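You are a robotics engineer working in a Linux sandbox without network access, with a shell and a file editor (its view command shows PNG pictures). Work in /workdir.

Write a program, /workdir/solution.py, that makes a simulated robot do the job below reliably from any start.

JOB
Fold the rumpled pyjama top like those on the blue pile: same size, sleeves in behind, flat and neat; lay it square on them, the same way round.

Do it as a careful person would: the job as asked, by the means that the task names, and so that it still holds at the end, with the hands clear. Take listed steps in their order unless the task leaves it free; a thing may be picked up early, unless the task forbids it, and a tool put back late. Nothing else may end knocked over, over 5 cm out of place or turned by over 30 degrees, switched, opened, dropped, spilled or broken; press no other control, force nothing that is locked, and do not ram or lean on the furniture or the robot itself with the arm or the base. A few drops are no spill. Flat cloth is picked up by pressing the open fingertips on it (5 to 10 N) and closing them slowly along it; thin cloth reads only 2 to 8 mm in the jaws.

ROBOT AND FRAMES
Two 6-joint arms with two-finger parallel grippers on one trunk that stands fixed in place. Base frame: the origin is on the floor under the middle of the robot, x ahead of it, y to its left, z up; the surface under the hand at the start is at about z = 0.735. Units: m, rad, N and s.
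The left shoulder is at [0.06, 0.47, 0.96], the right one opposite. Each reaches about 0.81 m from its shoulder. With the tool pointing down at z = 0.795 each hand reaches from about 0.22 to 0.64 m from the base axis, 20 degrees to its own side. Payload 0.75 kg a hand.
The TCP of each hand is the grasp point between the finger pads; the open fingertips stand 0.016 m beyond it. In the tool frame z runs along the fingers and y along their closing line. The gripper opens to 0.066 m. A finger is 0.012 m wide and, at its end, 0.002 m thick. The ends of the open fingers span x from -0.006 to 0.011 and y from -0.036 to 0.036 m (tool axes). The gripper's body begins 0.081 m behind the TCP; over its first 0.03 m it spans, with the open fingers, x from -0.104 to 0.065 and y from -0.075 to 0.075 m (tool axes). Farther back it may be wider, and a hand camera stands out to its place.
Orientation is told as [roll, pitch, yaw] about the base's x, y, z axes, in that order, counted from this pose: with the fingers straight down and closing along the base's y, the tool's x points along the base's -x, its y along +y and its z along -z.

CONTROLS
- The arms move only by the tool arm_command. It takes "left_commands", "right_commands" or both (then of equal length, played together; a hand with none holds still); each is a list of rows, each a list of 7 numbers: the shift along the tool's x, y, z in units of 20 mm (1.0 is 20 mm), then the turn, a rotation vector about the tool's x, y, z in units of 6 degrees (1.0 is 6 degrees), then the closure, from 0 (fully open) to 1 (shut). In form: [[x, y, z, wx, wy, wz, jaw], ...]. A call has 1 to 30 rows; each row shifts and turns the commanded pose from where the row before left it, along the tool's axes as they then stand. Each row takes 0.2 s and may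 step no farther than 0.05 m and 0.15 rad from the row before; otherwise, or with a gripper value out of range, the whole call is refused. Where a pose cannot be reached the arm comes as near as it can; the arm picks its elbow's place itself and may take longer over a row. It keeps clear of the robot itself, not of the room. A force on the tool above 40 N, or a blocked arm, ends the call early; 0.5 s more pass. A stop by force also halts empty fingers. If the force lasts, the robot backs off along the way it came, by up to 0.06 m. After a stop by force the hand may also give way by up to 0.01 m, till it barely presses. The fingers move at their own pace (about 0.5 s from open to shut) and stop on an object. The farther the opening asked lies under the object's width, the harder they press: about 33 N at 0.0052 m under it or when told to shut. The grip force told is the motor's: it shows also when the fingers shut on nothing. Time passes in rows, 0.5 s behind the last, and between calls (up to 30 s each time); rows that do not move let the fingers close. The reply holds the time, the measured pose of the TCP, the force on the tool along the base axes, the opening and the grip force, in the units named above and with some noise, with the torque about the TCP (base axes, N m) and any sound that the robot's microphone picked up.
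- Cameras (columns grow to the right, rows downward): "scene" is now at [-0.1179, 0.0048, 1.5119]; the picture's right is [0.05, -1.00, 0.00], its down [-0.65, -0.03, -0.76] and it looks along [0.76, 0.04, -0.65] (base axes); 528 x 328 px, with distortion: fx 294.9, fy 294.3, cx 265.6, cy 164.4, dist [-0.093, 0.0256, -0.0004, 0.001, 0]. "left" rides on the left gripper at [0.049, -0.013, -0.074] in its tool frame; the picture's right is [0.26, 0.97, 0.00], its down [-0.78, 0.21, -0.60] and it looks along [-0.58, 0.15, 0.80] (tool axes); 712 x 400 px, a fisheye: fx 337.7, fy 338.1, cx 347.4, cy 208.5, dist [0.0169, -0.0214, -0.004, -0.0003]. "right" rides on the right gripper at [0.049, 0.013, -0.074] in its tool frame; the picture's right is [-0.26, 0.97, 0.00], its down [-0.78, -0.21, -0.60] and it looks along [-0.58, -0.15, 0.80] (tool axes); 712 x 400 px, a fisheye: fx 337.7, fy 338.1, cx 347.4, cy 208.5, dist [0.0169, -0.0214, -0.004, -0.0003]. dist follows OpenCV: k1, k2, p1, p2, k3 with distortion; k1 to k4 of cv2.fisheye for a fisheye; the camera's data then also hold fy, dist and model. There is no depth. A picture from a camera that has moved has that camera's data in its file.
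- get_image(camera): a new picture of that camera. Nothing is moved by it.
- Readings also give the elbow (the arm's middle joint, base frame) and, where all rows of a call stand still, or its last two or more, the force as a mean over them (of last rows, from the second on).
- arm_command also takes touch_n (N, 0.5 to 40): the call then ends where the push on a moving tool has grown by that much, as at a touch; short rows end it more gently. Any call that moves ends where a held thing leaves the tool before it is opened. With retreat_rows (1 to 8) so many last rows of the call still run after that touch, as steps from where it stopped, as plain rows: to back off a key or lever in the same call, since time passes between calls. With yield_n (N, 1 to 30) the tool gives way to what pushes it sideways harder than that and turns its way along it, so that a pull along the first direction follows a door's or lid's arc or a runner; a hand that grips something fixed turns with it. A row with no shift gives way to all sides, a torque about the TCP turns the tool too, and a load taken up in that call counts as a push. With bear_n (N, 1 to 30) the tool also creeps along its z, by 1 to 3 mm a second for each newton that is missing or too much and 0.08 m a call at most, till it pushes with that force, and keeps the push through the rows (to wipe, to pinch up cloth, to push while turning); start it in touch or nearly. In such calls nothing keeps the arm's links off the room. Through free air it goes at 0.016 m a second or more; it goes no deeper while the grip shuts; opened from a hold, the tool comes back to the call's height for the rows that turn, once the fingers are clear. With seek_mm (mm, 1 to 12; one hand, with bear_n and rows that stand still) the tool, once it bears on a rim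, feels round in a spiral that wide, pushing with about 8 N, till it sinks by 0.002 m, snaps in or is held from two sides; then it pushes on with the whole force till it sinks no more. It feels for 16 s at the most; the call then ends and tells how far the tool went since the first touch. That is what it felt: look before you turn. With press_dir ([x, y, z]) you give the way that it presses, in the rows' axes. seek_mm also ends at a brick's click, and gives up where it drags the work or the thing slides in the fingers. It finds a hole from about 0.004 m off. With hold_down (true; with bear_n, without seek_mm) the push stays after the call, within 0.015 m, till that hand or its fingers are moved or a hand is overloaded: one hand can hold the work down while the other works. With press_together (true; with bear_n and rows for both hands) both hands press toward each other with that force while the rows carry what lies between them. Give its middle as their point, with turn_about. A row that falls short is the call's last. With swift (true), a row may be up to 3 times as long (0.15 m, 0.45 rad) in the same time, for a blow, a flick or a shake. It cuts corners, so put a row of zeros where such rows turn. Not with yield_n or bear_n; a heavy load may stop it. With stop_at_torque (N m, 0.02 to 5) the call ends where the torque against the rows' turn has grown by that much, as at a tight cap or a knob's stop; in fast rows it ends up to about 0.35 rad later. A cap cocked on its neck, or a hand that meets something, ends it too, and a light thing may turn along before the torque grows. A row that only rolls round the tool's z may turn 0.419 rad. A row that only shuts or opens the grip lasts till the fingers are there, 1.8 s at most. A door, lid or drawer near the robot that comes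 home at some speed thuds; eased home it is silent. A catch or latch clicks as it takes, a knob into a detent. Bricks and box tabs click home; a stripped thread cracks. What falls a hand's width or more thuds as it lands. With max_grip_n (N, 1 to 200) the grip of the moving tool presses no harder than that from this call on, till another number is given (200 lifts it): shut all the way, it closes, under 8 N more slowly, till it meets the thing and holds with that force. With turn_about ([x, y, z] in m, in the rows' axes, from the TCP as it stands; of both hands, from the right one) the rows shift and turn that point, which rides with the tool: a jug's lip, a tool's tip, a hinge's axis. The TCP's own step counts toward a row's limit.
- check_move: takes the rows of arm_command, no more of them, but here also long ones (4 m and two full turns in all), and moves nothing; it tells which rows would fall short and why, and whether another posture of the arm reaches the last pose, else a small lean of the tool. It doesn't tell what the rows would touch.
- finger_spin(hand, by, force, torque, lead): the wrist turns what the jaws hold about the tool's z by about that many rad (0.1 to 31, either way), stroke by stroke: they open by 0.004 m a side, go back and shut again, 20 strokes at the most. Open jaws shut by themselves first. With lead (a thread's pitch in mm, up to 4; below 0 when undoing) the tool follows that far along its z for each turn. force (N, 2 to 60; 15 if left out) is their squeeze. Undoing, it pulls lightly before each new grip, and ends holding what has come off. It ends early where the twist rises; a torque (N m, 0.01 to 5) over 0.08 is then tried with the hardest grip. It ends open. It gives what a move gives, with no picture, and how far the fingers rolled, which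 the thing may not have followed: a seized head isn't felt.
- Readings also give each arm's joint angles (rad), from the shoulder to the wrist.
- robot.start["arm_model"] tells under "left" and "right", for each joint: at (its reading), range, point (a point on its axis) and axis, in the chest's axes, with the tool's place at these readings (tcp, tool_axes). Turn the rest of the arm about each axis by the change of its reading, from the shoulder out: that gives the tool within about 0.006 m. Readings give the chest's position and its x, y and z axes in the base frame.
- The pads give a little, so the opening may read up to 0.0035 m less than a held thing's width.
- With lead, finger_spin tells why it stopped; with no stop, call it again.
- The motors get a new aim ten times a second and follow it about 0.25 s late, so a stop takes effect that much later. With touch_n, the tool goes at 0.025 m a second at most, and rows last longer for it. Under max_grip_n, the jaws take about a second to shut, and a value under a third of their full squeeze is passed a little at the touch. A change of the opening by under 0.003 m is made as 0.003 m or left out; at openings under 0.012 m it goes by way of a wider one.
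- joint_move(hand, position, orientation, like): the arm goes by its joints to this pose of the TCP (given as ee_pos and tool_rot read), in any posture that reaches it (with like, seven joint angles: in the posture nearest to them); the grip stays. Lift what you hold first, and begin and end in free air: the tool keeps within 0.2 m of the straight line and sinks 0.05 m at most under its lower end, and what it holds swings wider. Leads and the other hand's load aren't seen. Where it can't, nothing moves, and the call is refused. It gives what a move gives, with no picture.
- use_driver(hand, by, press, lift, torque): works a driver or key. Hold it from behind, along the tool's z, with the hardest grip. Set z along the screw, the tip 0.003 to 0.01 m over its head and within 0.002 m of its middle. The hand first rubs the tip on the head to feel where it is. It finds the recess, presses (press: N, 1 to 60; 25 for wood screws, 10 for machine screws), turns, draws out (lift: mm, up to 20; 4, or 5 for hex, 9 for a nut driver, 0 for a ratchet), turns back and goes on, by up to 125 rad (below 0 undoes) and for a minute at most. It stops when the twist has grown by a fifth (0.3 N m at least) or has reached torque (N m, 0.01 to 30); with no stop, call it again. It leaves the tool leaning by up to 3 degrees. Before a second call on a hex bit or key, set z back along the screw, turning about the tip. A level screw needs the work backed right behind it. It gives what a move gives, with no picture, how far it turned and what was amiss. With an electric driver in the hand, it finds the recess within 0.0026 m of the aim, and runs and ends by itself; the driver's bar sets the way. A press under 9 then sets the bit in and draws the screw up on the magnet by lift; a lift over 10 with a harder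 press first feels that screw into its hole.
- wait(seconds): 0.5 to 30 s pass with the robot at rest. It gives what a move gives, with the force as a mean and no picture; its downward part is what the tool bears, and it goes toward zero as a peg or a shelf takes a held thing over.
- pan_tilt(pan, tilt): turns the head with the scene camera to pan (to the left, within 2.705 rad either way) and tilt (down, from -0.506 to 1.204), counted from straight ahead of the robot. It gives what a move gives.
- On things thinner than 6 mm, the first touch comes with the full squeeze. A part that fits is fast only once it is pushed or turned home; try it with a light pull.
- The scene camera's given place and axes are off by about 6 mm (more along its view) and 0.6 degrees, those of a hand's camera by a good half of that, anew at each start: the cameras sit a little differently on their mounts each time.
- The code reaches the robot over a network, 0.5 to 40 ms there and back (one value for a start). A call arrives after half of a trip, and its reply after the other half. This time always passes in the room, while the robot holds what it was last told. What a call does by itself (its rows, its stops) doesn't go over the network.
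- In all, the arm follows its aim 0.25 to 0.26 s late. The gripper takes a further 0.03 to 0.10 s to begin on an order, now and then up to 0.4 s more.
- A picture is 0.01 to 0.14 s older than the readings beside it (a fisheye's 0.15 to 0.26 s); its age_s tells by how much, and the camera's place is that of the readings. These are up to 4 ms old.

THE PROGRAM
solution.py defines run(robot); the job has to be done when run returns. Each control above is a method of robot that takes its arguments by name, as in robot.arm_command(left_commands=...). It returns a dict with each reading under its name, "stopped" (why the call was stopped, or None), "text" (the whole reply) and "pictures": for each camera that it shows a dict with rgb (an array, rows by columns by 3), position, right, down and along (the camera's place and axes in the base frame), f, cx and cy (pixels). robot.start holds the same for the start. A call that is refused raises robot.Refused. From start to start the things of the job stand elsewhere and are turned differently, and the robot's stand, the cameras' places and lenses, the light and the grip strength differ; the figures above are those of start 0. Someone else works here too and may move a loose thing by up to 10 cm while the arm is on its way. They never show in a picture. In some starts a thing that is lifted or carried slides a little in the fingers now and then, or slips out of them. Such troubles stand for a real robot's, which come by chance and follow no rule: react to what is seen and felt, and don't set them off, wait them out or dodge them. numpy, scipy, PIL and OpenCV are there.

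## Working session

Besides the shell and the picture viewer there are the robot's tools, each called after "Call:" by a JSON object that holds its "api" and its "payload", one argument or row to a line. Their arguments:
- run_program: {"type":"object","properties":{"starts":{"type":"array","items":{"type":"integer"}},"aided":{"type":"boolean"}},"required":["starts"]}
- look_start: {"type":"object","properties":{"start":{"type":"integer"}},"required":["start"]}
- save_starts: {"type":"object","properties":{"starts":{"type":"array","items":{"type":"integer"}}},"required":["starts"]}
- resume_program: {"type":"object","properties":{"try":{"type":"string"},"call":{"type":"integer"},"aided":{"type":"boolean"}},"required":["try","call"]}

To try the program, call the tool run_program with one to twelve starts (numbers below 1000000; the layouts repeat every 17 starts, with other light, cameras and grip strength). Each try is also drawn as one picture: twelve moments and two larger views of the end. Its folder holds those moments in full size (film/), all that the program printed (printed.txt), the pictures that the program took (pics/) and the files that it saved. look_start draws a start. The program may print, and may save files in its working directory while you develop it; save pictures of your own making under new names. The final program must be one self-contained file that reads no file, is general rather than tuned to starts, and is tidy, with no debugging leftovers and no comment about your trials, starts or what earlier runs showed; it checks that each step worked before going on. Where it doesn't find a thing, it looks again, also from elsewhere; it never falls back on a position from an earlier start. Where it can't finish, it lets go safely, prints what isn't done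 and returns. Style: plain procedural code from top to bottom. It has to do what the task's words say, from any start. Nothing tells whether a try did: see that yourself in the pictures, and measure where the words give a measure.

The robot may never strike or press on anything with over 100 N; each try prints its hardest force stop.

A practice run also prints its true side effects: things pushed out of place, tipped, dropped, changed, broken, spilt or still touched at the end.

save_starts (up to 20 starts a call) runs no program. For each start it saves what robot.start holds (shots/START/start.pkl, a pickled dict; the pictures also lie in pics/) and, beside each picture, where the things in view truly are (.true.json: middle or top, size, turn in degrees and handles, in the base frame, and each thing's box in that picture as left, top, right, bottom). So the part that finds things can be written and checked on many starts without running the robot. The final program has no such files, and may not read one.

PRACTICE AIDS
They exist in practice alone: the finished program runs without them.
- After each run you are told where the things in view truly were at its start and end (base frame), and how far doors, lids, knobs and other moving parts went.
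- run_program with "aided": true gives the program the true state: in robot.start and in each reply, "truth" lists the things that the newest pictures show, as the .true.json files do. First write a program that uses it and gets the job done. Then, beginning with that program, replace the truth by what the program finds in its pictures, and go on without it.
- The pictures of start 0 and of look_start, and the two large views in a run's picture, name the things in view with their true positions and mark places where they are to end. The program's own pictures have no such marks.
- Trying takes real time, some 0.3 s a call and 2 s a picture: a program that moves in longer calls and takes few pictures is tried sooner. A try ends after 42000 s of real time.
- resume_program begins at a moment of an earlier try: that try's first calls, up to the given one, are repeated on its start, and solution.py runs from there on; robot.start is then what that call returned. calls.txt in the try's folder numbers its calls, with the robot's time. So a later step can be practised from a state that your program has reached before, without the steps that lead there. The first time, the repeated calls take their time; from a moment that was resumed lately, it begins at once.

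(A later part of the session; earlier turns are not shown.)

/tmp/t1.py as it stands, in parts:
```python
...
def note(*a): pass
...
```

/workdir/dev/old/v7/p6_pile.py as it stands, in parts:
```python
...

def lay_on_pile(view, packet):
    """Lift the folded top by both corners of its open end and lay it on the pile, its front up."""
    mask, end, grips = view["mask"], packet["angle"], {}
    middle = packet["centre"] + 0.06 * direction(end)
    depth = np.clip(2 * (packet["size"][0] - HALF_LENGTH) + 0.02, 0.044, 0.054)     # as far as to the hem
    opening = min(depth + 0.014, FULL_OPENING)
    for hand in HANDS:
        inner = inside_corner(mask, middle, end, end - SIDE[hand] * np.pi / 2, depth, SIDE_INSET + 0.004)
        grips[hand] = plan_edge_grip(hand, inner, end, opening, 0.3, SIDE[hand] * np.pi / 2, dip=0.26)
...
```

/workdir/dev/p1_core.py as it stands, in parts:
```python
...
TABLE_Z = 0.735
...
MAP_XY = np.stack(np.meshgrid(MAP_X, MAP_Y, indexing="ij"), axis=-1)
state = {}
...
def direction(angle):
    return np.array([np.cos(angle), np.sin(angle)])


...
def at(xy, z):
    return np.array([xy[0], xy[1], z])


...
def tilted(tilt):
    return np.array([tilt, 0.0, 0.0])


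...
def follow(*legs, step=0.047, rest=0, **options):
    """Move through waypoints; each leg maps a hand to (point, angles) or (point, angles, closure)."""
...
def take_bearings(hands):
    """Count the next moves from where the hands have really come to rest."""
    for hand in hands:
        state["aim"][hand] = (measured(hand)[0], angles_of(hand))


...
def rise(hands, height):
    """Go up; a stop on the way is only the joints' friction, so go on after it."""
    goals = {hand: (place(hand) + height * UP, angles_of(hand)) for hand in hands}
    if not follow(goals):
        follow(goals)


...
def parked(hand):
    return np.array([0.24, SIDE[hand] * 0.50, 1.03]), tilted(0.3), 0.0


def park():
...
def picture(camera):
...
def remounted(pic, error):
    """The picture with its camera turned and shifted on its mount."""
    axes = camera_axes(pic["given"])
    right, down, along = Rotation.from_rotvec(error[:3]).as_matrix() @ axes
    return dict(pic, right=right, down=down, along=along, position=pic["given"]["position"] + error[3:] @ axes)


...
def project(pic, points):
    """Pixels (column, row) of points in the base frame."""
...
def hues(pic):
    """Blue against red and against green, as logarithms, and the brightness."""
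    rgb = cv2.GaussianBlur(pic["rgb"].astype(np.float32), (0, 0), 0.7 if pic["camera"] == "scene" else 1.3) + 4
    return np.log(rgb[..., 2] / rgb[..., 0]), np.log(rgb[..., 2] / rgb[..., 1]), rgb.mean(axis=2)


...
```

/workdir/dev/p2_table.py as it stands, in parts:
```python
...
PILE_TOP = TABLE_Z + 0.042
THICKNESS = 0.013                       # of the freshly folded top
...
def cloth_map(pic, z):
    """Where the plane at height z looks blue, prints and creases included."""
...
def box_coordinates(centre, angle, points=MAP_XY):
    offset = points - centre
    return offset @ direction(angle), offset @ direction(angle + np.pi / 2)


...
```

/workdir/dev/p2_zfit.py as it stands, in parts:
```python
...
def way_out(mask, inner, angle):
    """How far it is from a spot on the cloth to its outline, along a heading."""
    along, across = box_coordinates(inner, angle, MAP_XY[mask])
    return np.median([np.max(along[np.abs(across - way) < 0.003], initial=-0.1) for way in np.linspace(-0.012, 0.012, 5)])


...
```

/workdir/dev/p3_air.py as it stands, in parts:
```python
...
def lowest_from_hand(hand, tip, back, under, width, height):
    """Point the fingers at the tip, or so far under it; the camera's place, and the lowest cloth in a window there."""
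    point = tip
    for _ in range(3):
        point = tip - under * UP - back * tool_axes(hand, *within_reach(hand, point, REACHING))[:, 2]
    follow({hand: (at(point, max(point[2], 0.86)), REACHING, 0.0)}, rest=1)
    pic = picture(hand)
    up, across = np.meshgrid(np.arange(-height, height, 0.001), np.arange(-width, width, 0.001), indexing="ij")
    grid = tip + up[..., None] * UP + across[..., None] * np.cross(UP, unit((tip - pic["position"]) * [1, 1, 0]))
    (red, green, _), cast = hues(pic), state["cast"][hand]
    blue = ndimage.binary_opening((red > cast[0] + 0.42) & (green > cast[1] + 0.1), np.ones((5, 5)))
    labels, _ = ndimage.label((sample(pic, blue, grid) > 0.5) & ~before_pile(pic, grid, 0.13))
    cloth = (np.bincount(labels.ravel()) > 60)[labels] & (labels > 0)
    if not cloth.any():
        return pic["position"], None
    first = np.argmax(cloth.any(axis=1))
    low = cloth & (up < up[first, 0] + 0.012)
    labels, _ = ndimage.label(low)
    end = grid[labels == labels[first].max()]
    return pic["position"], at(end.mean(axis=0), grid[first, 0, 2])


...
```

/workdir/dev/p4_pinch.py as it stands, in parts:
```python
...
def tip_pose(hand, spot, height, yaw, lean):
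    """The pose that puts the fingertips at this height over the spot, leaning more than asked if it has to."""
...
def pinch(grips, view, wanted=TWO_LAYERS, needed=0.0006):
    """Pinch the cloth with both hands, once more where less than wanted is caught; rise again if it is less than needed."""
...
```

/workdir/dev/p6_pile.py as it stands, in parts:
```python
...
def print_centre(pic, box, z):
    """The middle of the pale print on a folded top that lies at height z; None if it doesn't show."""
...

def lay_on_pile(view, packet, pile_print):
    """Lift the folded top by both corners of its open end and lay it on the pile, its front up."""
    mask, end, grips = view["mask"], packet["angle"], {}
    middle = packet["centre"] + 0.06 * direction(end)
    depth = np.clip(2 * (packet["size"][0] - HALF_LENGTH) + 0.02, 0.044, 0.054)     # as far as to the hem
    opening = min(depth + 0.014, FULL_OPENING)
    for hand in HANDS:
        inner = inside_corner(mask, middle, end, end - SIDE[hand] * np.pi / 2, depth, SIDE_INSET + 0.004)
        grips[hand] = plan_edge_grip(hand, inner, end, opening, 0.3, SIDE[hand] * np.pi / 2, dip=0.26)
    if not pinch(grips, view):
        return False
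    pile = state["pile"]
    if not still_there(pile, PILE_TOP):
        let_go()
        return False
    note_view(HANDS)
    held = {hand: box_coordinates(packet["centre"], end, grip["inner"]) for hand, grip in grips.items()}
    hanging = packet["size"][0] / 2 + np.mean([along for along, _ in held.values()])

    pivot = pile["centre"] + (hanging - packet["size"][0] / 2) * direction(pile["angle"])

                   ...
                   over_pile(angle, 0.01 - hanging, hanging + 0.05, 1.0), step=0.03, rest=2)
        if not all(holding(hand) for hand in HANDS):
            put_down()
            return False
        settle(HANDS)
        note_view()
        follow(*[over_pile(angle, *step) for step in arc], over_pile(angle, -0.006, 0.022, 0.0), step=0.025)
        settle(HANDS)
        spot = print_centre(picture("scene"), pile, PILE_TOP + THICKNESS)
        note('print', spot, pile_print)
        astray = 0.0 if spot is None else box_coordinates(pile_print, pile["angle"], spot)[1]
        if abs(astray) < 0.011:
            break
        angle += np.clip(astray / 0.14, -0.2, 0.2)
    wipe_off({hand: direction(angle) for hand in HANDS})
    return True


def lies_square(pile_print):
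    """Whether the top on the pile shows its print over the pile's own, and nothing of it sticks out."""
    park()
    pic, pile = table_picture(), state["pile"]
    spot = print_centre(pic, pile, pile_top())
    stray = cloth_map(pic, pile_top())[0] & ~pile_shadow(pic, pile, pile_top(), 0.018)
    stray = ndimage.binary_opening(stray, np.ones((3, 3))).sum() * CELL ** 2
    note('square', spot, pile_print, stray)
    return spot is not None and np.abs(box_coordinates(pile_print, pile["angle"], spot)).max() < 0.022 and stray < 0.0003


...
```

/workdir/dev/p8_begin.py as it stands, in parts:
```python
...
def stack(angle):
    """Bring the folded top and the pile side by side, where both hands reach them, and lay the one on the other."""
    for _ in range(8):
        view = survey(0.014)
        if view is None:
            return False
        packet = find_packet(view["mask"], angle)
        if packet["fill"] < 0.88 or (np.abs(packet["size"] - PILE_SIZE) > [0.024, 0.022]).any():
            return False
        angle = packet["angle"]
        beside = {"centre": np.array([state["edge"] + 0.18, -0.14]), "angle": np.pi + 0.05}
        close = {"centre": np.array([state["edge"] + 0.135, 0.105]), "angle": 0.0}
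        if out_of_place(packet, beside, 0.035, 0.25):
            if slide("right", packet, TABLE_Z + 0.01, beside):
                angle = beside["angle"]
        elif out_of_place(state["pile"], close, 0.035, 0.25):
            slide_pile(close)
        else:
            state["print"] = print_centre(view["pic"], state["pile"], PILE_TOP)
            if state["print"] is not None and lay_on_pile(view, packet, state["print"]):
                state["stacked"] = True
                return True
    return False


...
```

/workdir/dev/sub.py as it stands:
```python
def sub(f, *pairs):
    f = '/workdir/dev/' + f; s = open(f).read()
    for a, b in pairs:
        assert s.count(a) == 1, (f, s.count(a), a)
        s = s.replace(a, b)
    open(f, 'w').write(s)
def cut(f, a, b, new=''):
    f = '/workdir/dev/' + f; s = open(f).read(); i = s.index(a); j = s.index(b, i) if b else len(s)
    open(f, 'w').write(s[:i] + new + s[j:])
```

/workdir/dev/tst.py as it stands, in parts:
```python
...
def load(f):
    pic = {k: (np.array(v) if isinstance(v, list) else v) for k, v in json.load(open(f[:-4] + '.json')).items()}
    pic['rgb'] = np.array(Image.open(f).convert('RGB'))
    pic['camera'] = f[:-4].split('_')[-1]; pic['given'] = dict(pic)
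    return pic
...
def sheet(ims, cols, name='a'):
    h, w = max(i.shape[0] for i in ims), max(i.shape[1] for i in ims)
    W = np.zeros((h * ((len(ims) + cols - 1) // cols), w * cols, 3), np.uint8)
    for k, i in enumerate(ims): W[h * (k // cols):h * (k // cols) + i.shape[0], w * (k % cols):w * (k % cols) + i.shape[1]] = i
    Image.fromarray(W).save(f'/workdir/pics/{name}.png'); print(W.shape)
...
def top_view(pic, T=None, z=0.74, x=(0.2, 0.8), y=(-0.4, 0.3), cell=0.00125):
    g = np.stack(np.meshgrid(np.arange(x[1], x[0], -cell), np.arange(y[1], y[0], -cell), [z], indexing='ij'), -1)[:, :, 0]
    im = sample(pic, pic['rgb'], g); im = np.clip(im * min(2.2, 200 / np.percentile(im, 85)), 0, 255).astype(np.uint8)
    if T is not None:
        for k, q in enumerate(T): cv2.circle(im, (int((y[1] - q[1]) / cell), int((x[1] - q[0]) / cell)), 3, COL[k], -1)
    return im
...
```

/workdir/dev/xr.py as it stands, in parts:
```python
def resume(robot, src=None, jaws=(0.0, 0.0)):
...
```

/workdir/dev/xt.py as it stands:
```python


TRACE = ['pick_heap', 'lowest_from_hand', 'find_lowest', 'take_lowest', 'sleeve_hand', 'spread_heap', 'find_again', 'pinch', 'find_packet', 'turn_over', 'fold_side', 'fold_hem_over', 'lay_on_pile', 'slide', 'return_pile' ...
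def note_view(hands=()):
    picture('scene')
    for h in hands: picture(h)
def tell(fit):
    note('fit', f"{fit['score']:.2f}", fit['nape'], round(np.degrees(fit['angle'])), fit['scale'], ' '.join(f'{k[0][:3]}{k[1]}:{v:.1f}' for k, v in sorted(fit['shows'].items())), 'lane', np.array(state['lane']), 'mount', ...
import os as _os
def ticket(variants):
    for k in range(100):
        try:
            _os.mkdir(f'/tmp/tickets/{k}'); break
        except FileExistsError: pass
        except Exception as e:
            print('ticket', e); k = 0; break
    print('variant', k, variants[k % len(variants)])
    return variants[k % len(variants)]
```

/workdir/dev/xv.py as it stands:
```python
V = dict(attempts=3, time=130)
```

```bash
cd /workdir/dev && python3 - <<'E'
from sub import *
sub('p3_air.py', ('''    (red, green, _), cast = hues(pic), state["cast"][hand]
    blue = ndimage.binary_opening((red > cast[0] + 0.42) & (green > cast[1] + 0.1), np.ones((5, 5)))
''', '''    red, green, light = hues(pic)
    red, green = red - state["cast"][hand][0], green - state["cast"][hand][1]
    blue = ndimage.binary_opening((red > 0.42) & (green > 0.36 * red) & (light > 11), np.ones((5, 5)))
'''))
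sub('p6_pile.py', ('''def lay_on_pile(view, packet, pile_print):''', '''def pile_outline(pic):
    """How far the pile, with what lies on it, reaches from its middle to the left, to the right and toward the collar."""
    pile = state["pile"]
    mask = ndimage.binary_opening(cloth_map(pic, PILE_TOP + THICKNESS / 2)[0], np.ones((3, 3)))
    labels, _ = ndimage.label(mask)
    mask = labels == labels.flat[np.linalg.norm(MAP_XY - pile["centre"], axis=-1).argmin()]
    sides = [[way_out(mask, pile["centre"] + along * direction(pile["angle"]), pile["angle"] + side * np.pi / 2)
              for along in np.linspace(-0.09, 0.09, 7)] for side in (1, -1)]
    end = [way_out(mask, pile["centre"] + across * direction(pile["angle"] + np.pi / 2), pile["angle"])
           for across in np.linspace(-0.075, 0.075, 7)]
    return np.array([*sides, end])


def lay_on_pile(view, packet):'''),
('''    if not pinch(grips, view):
        return False
    pile = state["pile"]
''', '''    if not pinch(grips, view, BOTH_HALVES, BOTH_HALVES):
        return False
    pile, bare = state["pile"], pile_outline(view["pic"])
'''),
('''        spot = print_centre(picture("scene"), pile, PILE_TOP + THICKNESS)
        note('print', spot, pile_print)
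        astray = 0.0 if spot is None else box_coordinates(pile_print, pile["angle"], spot)[1]
        if abs(astray) < 0.011:
            break
        angle += np.clip(astray / 0.14, -0.2, 0.2)
''', '''        left, right = np.maximum(pile_outline(picture("scene")) - bare, 0)[:2, :3].mean(axis=1)
        note('over', left, right)
        if abs(left - right) < 0.013:
            break
        angle += np.clip((left - right) / 0.22, -0.15, 0.15)
'''),
('''def lies_square(pile_print):''', '''def stroke_collar(height):
    """Draw the open fingertips lightly over the collar, which tends to stay rolled back."""
    pile = state["pile"]

    def pose(along, above):
        return (*tip_pose("left", pile["centre"] + along * direction(pile["angle"]), PILE_TOP - TABLE_Z + above, pile["angle"], (0.0, 0.0)), 0.0)
    follow({"left": pose(0.02, 0.08)}, {"left": pose(0.02, height + 0.012)})
    take_bearings(["left"])
    follow({"left": pose(0.04, height)}, {"left": pose(0.125, height - 0.006)}, step=0.014)
    rise(["left"], 0.08)


def lies_square(pile_print):'''))
sub('p8_begin.py', ('lay_on_pile(view, packet, state["print"])', 'lay_on_pile(view, packet)'))
E
cat > x13.py <<'E'


def side_view():
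    follow({'right': (np.array([0.43, -0.13, 0.92]), tilted(1.0), 0.0)}, {'right': (np.array([0.43, -0.11, 0.82]), tilted(1.0), 0.0)}, rest=1)
    picture('right')
def run(robot):
    resume(robot, V['src'])
    state.update(stacked=False, pile=dict(centre=np.array([0.38, 0.1]), angle=0.0))
    if not stack(np.pi): return
    follow({'left': parked('left')}); side_view(); picture('scene')
    stroke_collar(0.02)
    picture('right'); park(); lies_square(state['print'])
    note('outline', pile_outline(picture('scene')))
E
echo "V = dict(src='032_start0')" > xv.py; ./build.sh xr.py xt.py xv.py x13.py
cat > /tmp/t.py <<'E'
exec(open('/workdir/dev/tst.py').read())
for s,b,A,c in ((8,164,(180,186,192,196),(0.38,0.096)),(0,169,(185,189),(0.384,0.1)),(13,135,(151,155),(0.376,0.092))):
    run=f'/workdir/runs/032_start{s}'; state.update(pickle.load(open(run+'/state.pkl','rb'))); state['pile']=dict(centre=np.array(c),angle=0.0)
    L=lambda n: remounted(load(f'{run}/pics/{n:03d}_scene.png'),state['mount'])
    B=pile_outline(L(b)); print(s,'bare',(B*1000).round().astype(int).tolist())
    for a in A: print(a,((pile_outline(L(a))-B)*1000).round().astype(int).tolist())
E
python3 /tmp/t.py; grep -n "" /workdir/runs/032_start0/calls.txt | sed -n 144,149p
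```

```text
8 bare [[82, 84, 84, 86, 86, 86, 84], [86, 86, 86, 88, 88, 88, 86], [94, 104, 100, 96, 100, 102, 96]]
180 [[0, 22, 22, 18, 16, 16, 16], [-6, 6, 6, 0, -2, -16, -20], [-40, 0, 0, 0, 0, 0, 0]]
186 [[2, 2, 8, 10, 12, 8, 2], [-2, 28, 24, 16, 8, 2, -14], [-8, 2, 2, 2, 2, 4, 2]]
192 [[0, 0, 2, 8, 16, 0, 0], [-2, 38, 32, 22, 10, -4, -8], [6, 0, 0, 2, 2, 4, 2]]
196 [[2, 6, 8, 14, 20, 24, 30], [-4, 22, 20, 16, 10, 6, 2], [38, 24, 26, 20, 12, 8, 14]]
0 bare [[82, 84, 84, 84, 84, 84, 78], [82, 84, 86, 88, 90, 90, 78], [88, 98, 94, 92, 96, 100, 92]]
185 [[-2, 2, 6, 0, -2, -2, 0], [40, 34, 28, 22, 0, -10, -12], [-4, 0, -2, 0, 0, 0, 2]]
189 [[-2, 2, 2, 0, -2, 0, 0], [40, 32, 28, 24, 18, 20, -4], [0, 0, -2, 0, 0, 0, 0]]
13 bare [[88, 90, 86, 86, 82, 80, 76], [78, 80, 84, 90, 94, 98, 70], [86, 94, 90, 94, 102, 102, 94]]
151 [[0, 0, 8, 22, 34, 36, 0], [16, 30, 28, 6, -4, -8, -4], [-20, -6, -2, -2, 0, 0, 0]]
155 [[0, 0, 4, 16, 34, 40, 34], [2, 30, 32, 24, 4, -2, 22], [34, 28, 32, 18, 8, 8, 12]]
144:144 240.1 s arm_command
145:145 241.5 s arm_command
146:146 244.4 s arm_command
147:147 244.5 s get_image
148:148 249.3 s arm_command
149:149 249.3 s get_image
```

```bash
cd /workdir && python3 - <<'E'
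import json,glob
for s in (0,8,13,4):
    for t in json.load(open(f'shots/{s}/pics/000_scene.true.json')) if glob.glob(f'shots/{s}/pics/000_scene.true.json') else []:
        if 'pyj' in str(t): print(s,t)
E
ls shots/0 shots/0/pics
cd dev; cat > /tmp/t.py <<'E'
exec(open('/workdir/dev/tst.py').read())
ims=[]
for s,n in ((8,164),(8,196),(0,169),(13,135)):
    run=f'/workdir/runs/032_start{s}'; state.update(pickle.load(open(run+'/state.pkl','rb')))
    pic=remounted(load(f'{run}/pics/{n:03d}_scene.png'),state['mount'])
    im=top_view(pic,None,0.777,(0.22,0.56),(-0.06,0.24),0.00075)
    for y in np.arange(-0.05,0.24,0.05): im[::6,int((0.24-y)/0.00075)]=(255,0,0)
    for x in np.arange(0.25,0.56,0.05): im[int((0.56-x)/0.00075),::6]=(255,0,0)
    ims.append(im)
sheet(ims,4)
E
python3 /tmp/t.py
```

```text
shots/0:
pics
start.pkl

shots/0/pics:
000_left.json
000_left.png
000_left.true.json
000_right.json
000_right.png
000_right.true.json
000_scene.json
000_scene.png
000_scene.true.json
(454, 1600, 3)
```

View /workdir/pics/a.png

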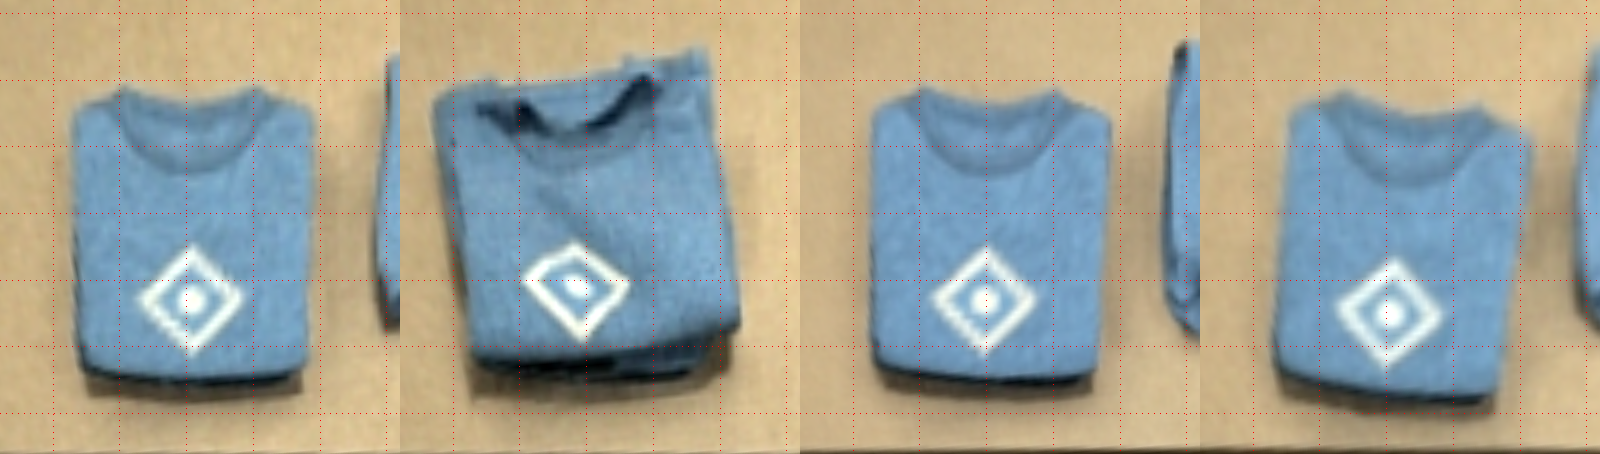

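```bash
cd /workdir && cat shots/0/pics/000_scene.true.json | head -c 2500; echo; for s in 1 2 3 4 5 8 13; do python3 - <<E
import json
d=json.load(open('shots/$s/pics/000_scene.true.json'))
d=d if isinstance(d,list) else d.get('things',d)
print($s,[(t.get('size'),t.get('centre'),t.get('yaw')) for t in d if 'folded' in t['name']])
E
done
```

```text
{"time_s": 0.0, "things": [{"name": "rumpled pyjama top", "centre": [0.494, 0.036, 0.757], "corners": [[0.384, 0.057, 0.75], [0.465, -0.055, 0.751], [0.605, 0.029, 0.745], [0.482, 0.164, 0.74]], "top_z": 0.8, "own_corners": [[0.439, 0.031, 0.738], [0.5, 0.04, 0.737], [0.504, -0.034, 0.736], [0.492, 0.159, 0.737]], "lies_open": 0.22, "neck": [0.549, 0.053, 0.737], "box": [228, 199, 297, 253]}, {"name": "folded pyjama top", "centre": [0.391, 0.321, 0.766], "size": [0.189, 0.229, 0.021], "yaw": -93.0, "tilt": 0, "foot_top_z": [0.756, 0.777], "box": [134, 214, 211, 279]}, {"name": "folded pyjama top", "centre": [0.401, 0.321, 0.745], "size": [0.189, 0.229, 0.021], "yaw": -95.0, "tilt": 0, "foot_top_z": [0.733, 0.757], "box": [136, 226, 211, 281]}, {"name": "slatted drainer", "centre": [0.32, -0.355, 0.744], "size": [0.045, 0.08, 0.019], "yaw": 0.0, "tilt": 0, "foot_top_z": [0.735, 0.754], "box": [387, 266, 421, 286]}]}
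1 [([0.189, 0.229, 0.021], [0.54, 0.405, 0.766], -94.0), ([0.189, 0.229, 0.021], [0.55, 0.404, 0.745], -97.0)]
2 [([0.189, 0.229, 0.021], [0.451, 0.435, 0.766], -120.0), ([0.189, 0.229, 0.021], [0.459, 0.438, 0.745], -123.0)]
3 [([0.189, 0.229, 0.021], [0.432, 0.344, 0.766], -86.0), ([0.189, 0.229, 0.021], [0.444, 0.35, 0.745], -89.0)]
4 [([0.189, 0.229, 0.021], [0.461, 0.381, 0.766], -104.0), ([0.189, 0.229, 0.021], [0.471, 0.38, 0.745], -107.0)]
5 [([0.189, 0.229, 0.021], [0.475, 0.272, 0.766], -67.0), ([0.189, 0.229, 0.021], [0.482, 0.28, 0.745], -70.0)]
8 [([0.189, 0.229, 0.021], [0.456, 0.407, 0.766], -90.0), ([0.189, 0.229, 0.021], [0.466, 0.41, 0.745], -92.0)]
13 [([0.189, 0.229, 0.021], [0.583, 0.31, 0.766], -58.0), ([0.189, 0.229, 0.021], [0.588, 0.315, 0.745], -60.0)]
```

```bash
cd /workdir/dev; cat > /tmp/t.py <<'E'
exec(open('/workdir/dev/tst.py').read())
ims=[]
for s in (0,8,3,1):
    pic=load(f'/workdir/shots/{s}/pics/000_scene.png'); T=[t for t in json.load(open(f'/workdir/shots/{s}/pics/000_scene.true.json'))['things'] if 'folded' in t['name']]
    b=T[0]['box']; x0,y0=b[0]-12,b[1]-12; Z=5
    im=cv2.resize(np.clip(pic['rgb'][y0:y0+95,x0:x0+100]*1.5,0,255).astype(np.uint8),None,fx=Z,fy=Z,interpolation=cv2.INTER_CUBIC)
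    for t,c in zip(T,((255,0,0),(0,255,0))):
        b=t['box']; cv2.rectangle(im,((b[0]-x0)*Z,(b[1]-y0)*Z),((b[2]-x0)*Z,(b[3]-y0)*Z),c,1)
    t=T[0]; a=np.radians(t['yaw']+90)
    P=np.array([at(np.array(t['centre'][:2])+u*0.1145*direction(a)+v*0.0945*direction(a+np.pi/2),z) for z in (0.777,0.756) for u,v in ((1,1),(1,-1),(-1,-1),(-1,1))])
    q=project(pic,P); print(s,q.min(0),q.max(0),t['box'])
    q=q+(np.array(t['box']).reshape(2,2).mean(0)-(q.min(0)+q.max(0))/2)
    cv2.polylines(im,[((q[:4]-[x0,y0]+0.5)*Z).astype(np.int32)],True,(255,255,0),1)
    ims.append(im)
sheet(ims,4)
E
python3 /tmp/t.py
```

```text
0 [124.499 205.755] [210.469 278.587] [134, 214, 211, 279]
8 [214.674 116.228] [281.134 169.983] [219, 125, 277, 170]
3 [ 77.805 172.82 ] [150.624 250.474] [85, 178, 152, 245]
1 [184.862 100.18 ] [253.559 153.28 ] [191, 103, 249, 149]
(475, 2000, 3)
```

View /workdir/pics/a.png

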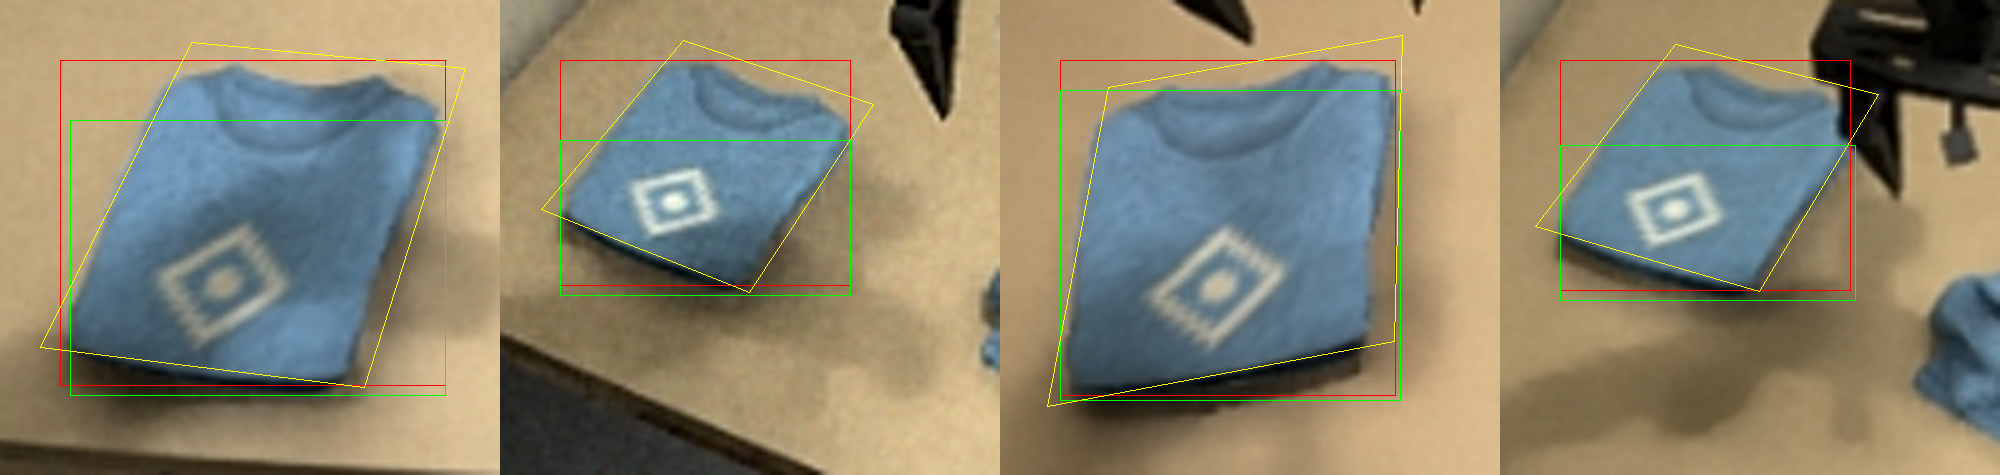

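```bash
cd /workdir/dev; ls; wc -l p*.py; cat build.sh
```

```text
air.py
air2.py
all.py
base0.py
base1.py
build.sh
ev.sh
fake.py
fits.py
fr.py
fr2.py
fr3.py
grid.py
hooks.py
hv.py
lg.sh
look.py
mont.py
old
p1_core.py
p2_table.py
p2_zfit.py
p3_air.py
p4_pinch.py
p5_fold.py
p6_pile.py
p8_begin.py
pk.py
plot.py
pw.py
rl.sh
seq.py
sim1.py
sim2.py
sim3.py
sm.sh
sub.py
sv.py
tst.py
two.py
x10.py
x11.py
x12.py
x13.py
x4.py
x5.py
x6.py
x7.py
x8.py
x9.py
xc.py
xr.py
xt.py
xv.py
zoom.py
  372 p1_core.py
  122 p2_table.py
  112 p2_zfit.py
  213 p3_air.py
  113 p4_pinch.py
  116 p5_fold.py
  191 p6_pile.py
  104 p8_begin.py
   20 pk.py
   13 plot.py
   28 pw.py
 1404 total
#!/bin/bash
cd /workdir/dev; cat p[0-8]_*.py "$@" hooks.py > ../solution.py; python3 -m py_compile ../solution.py
```

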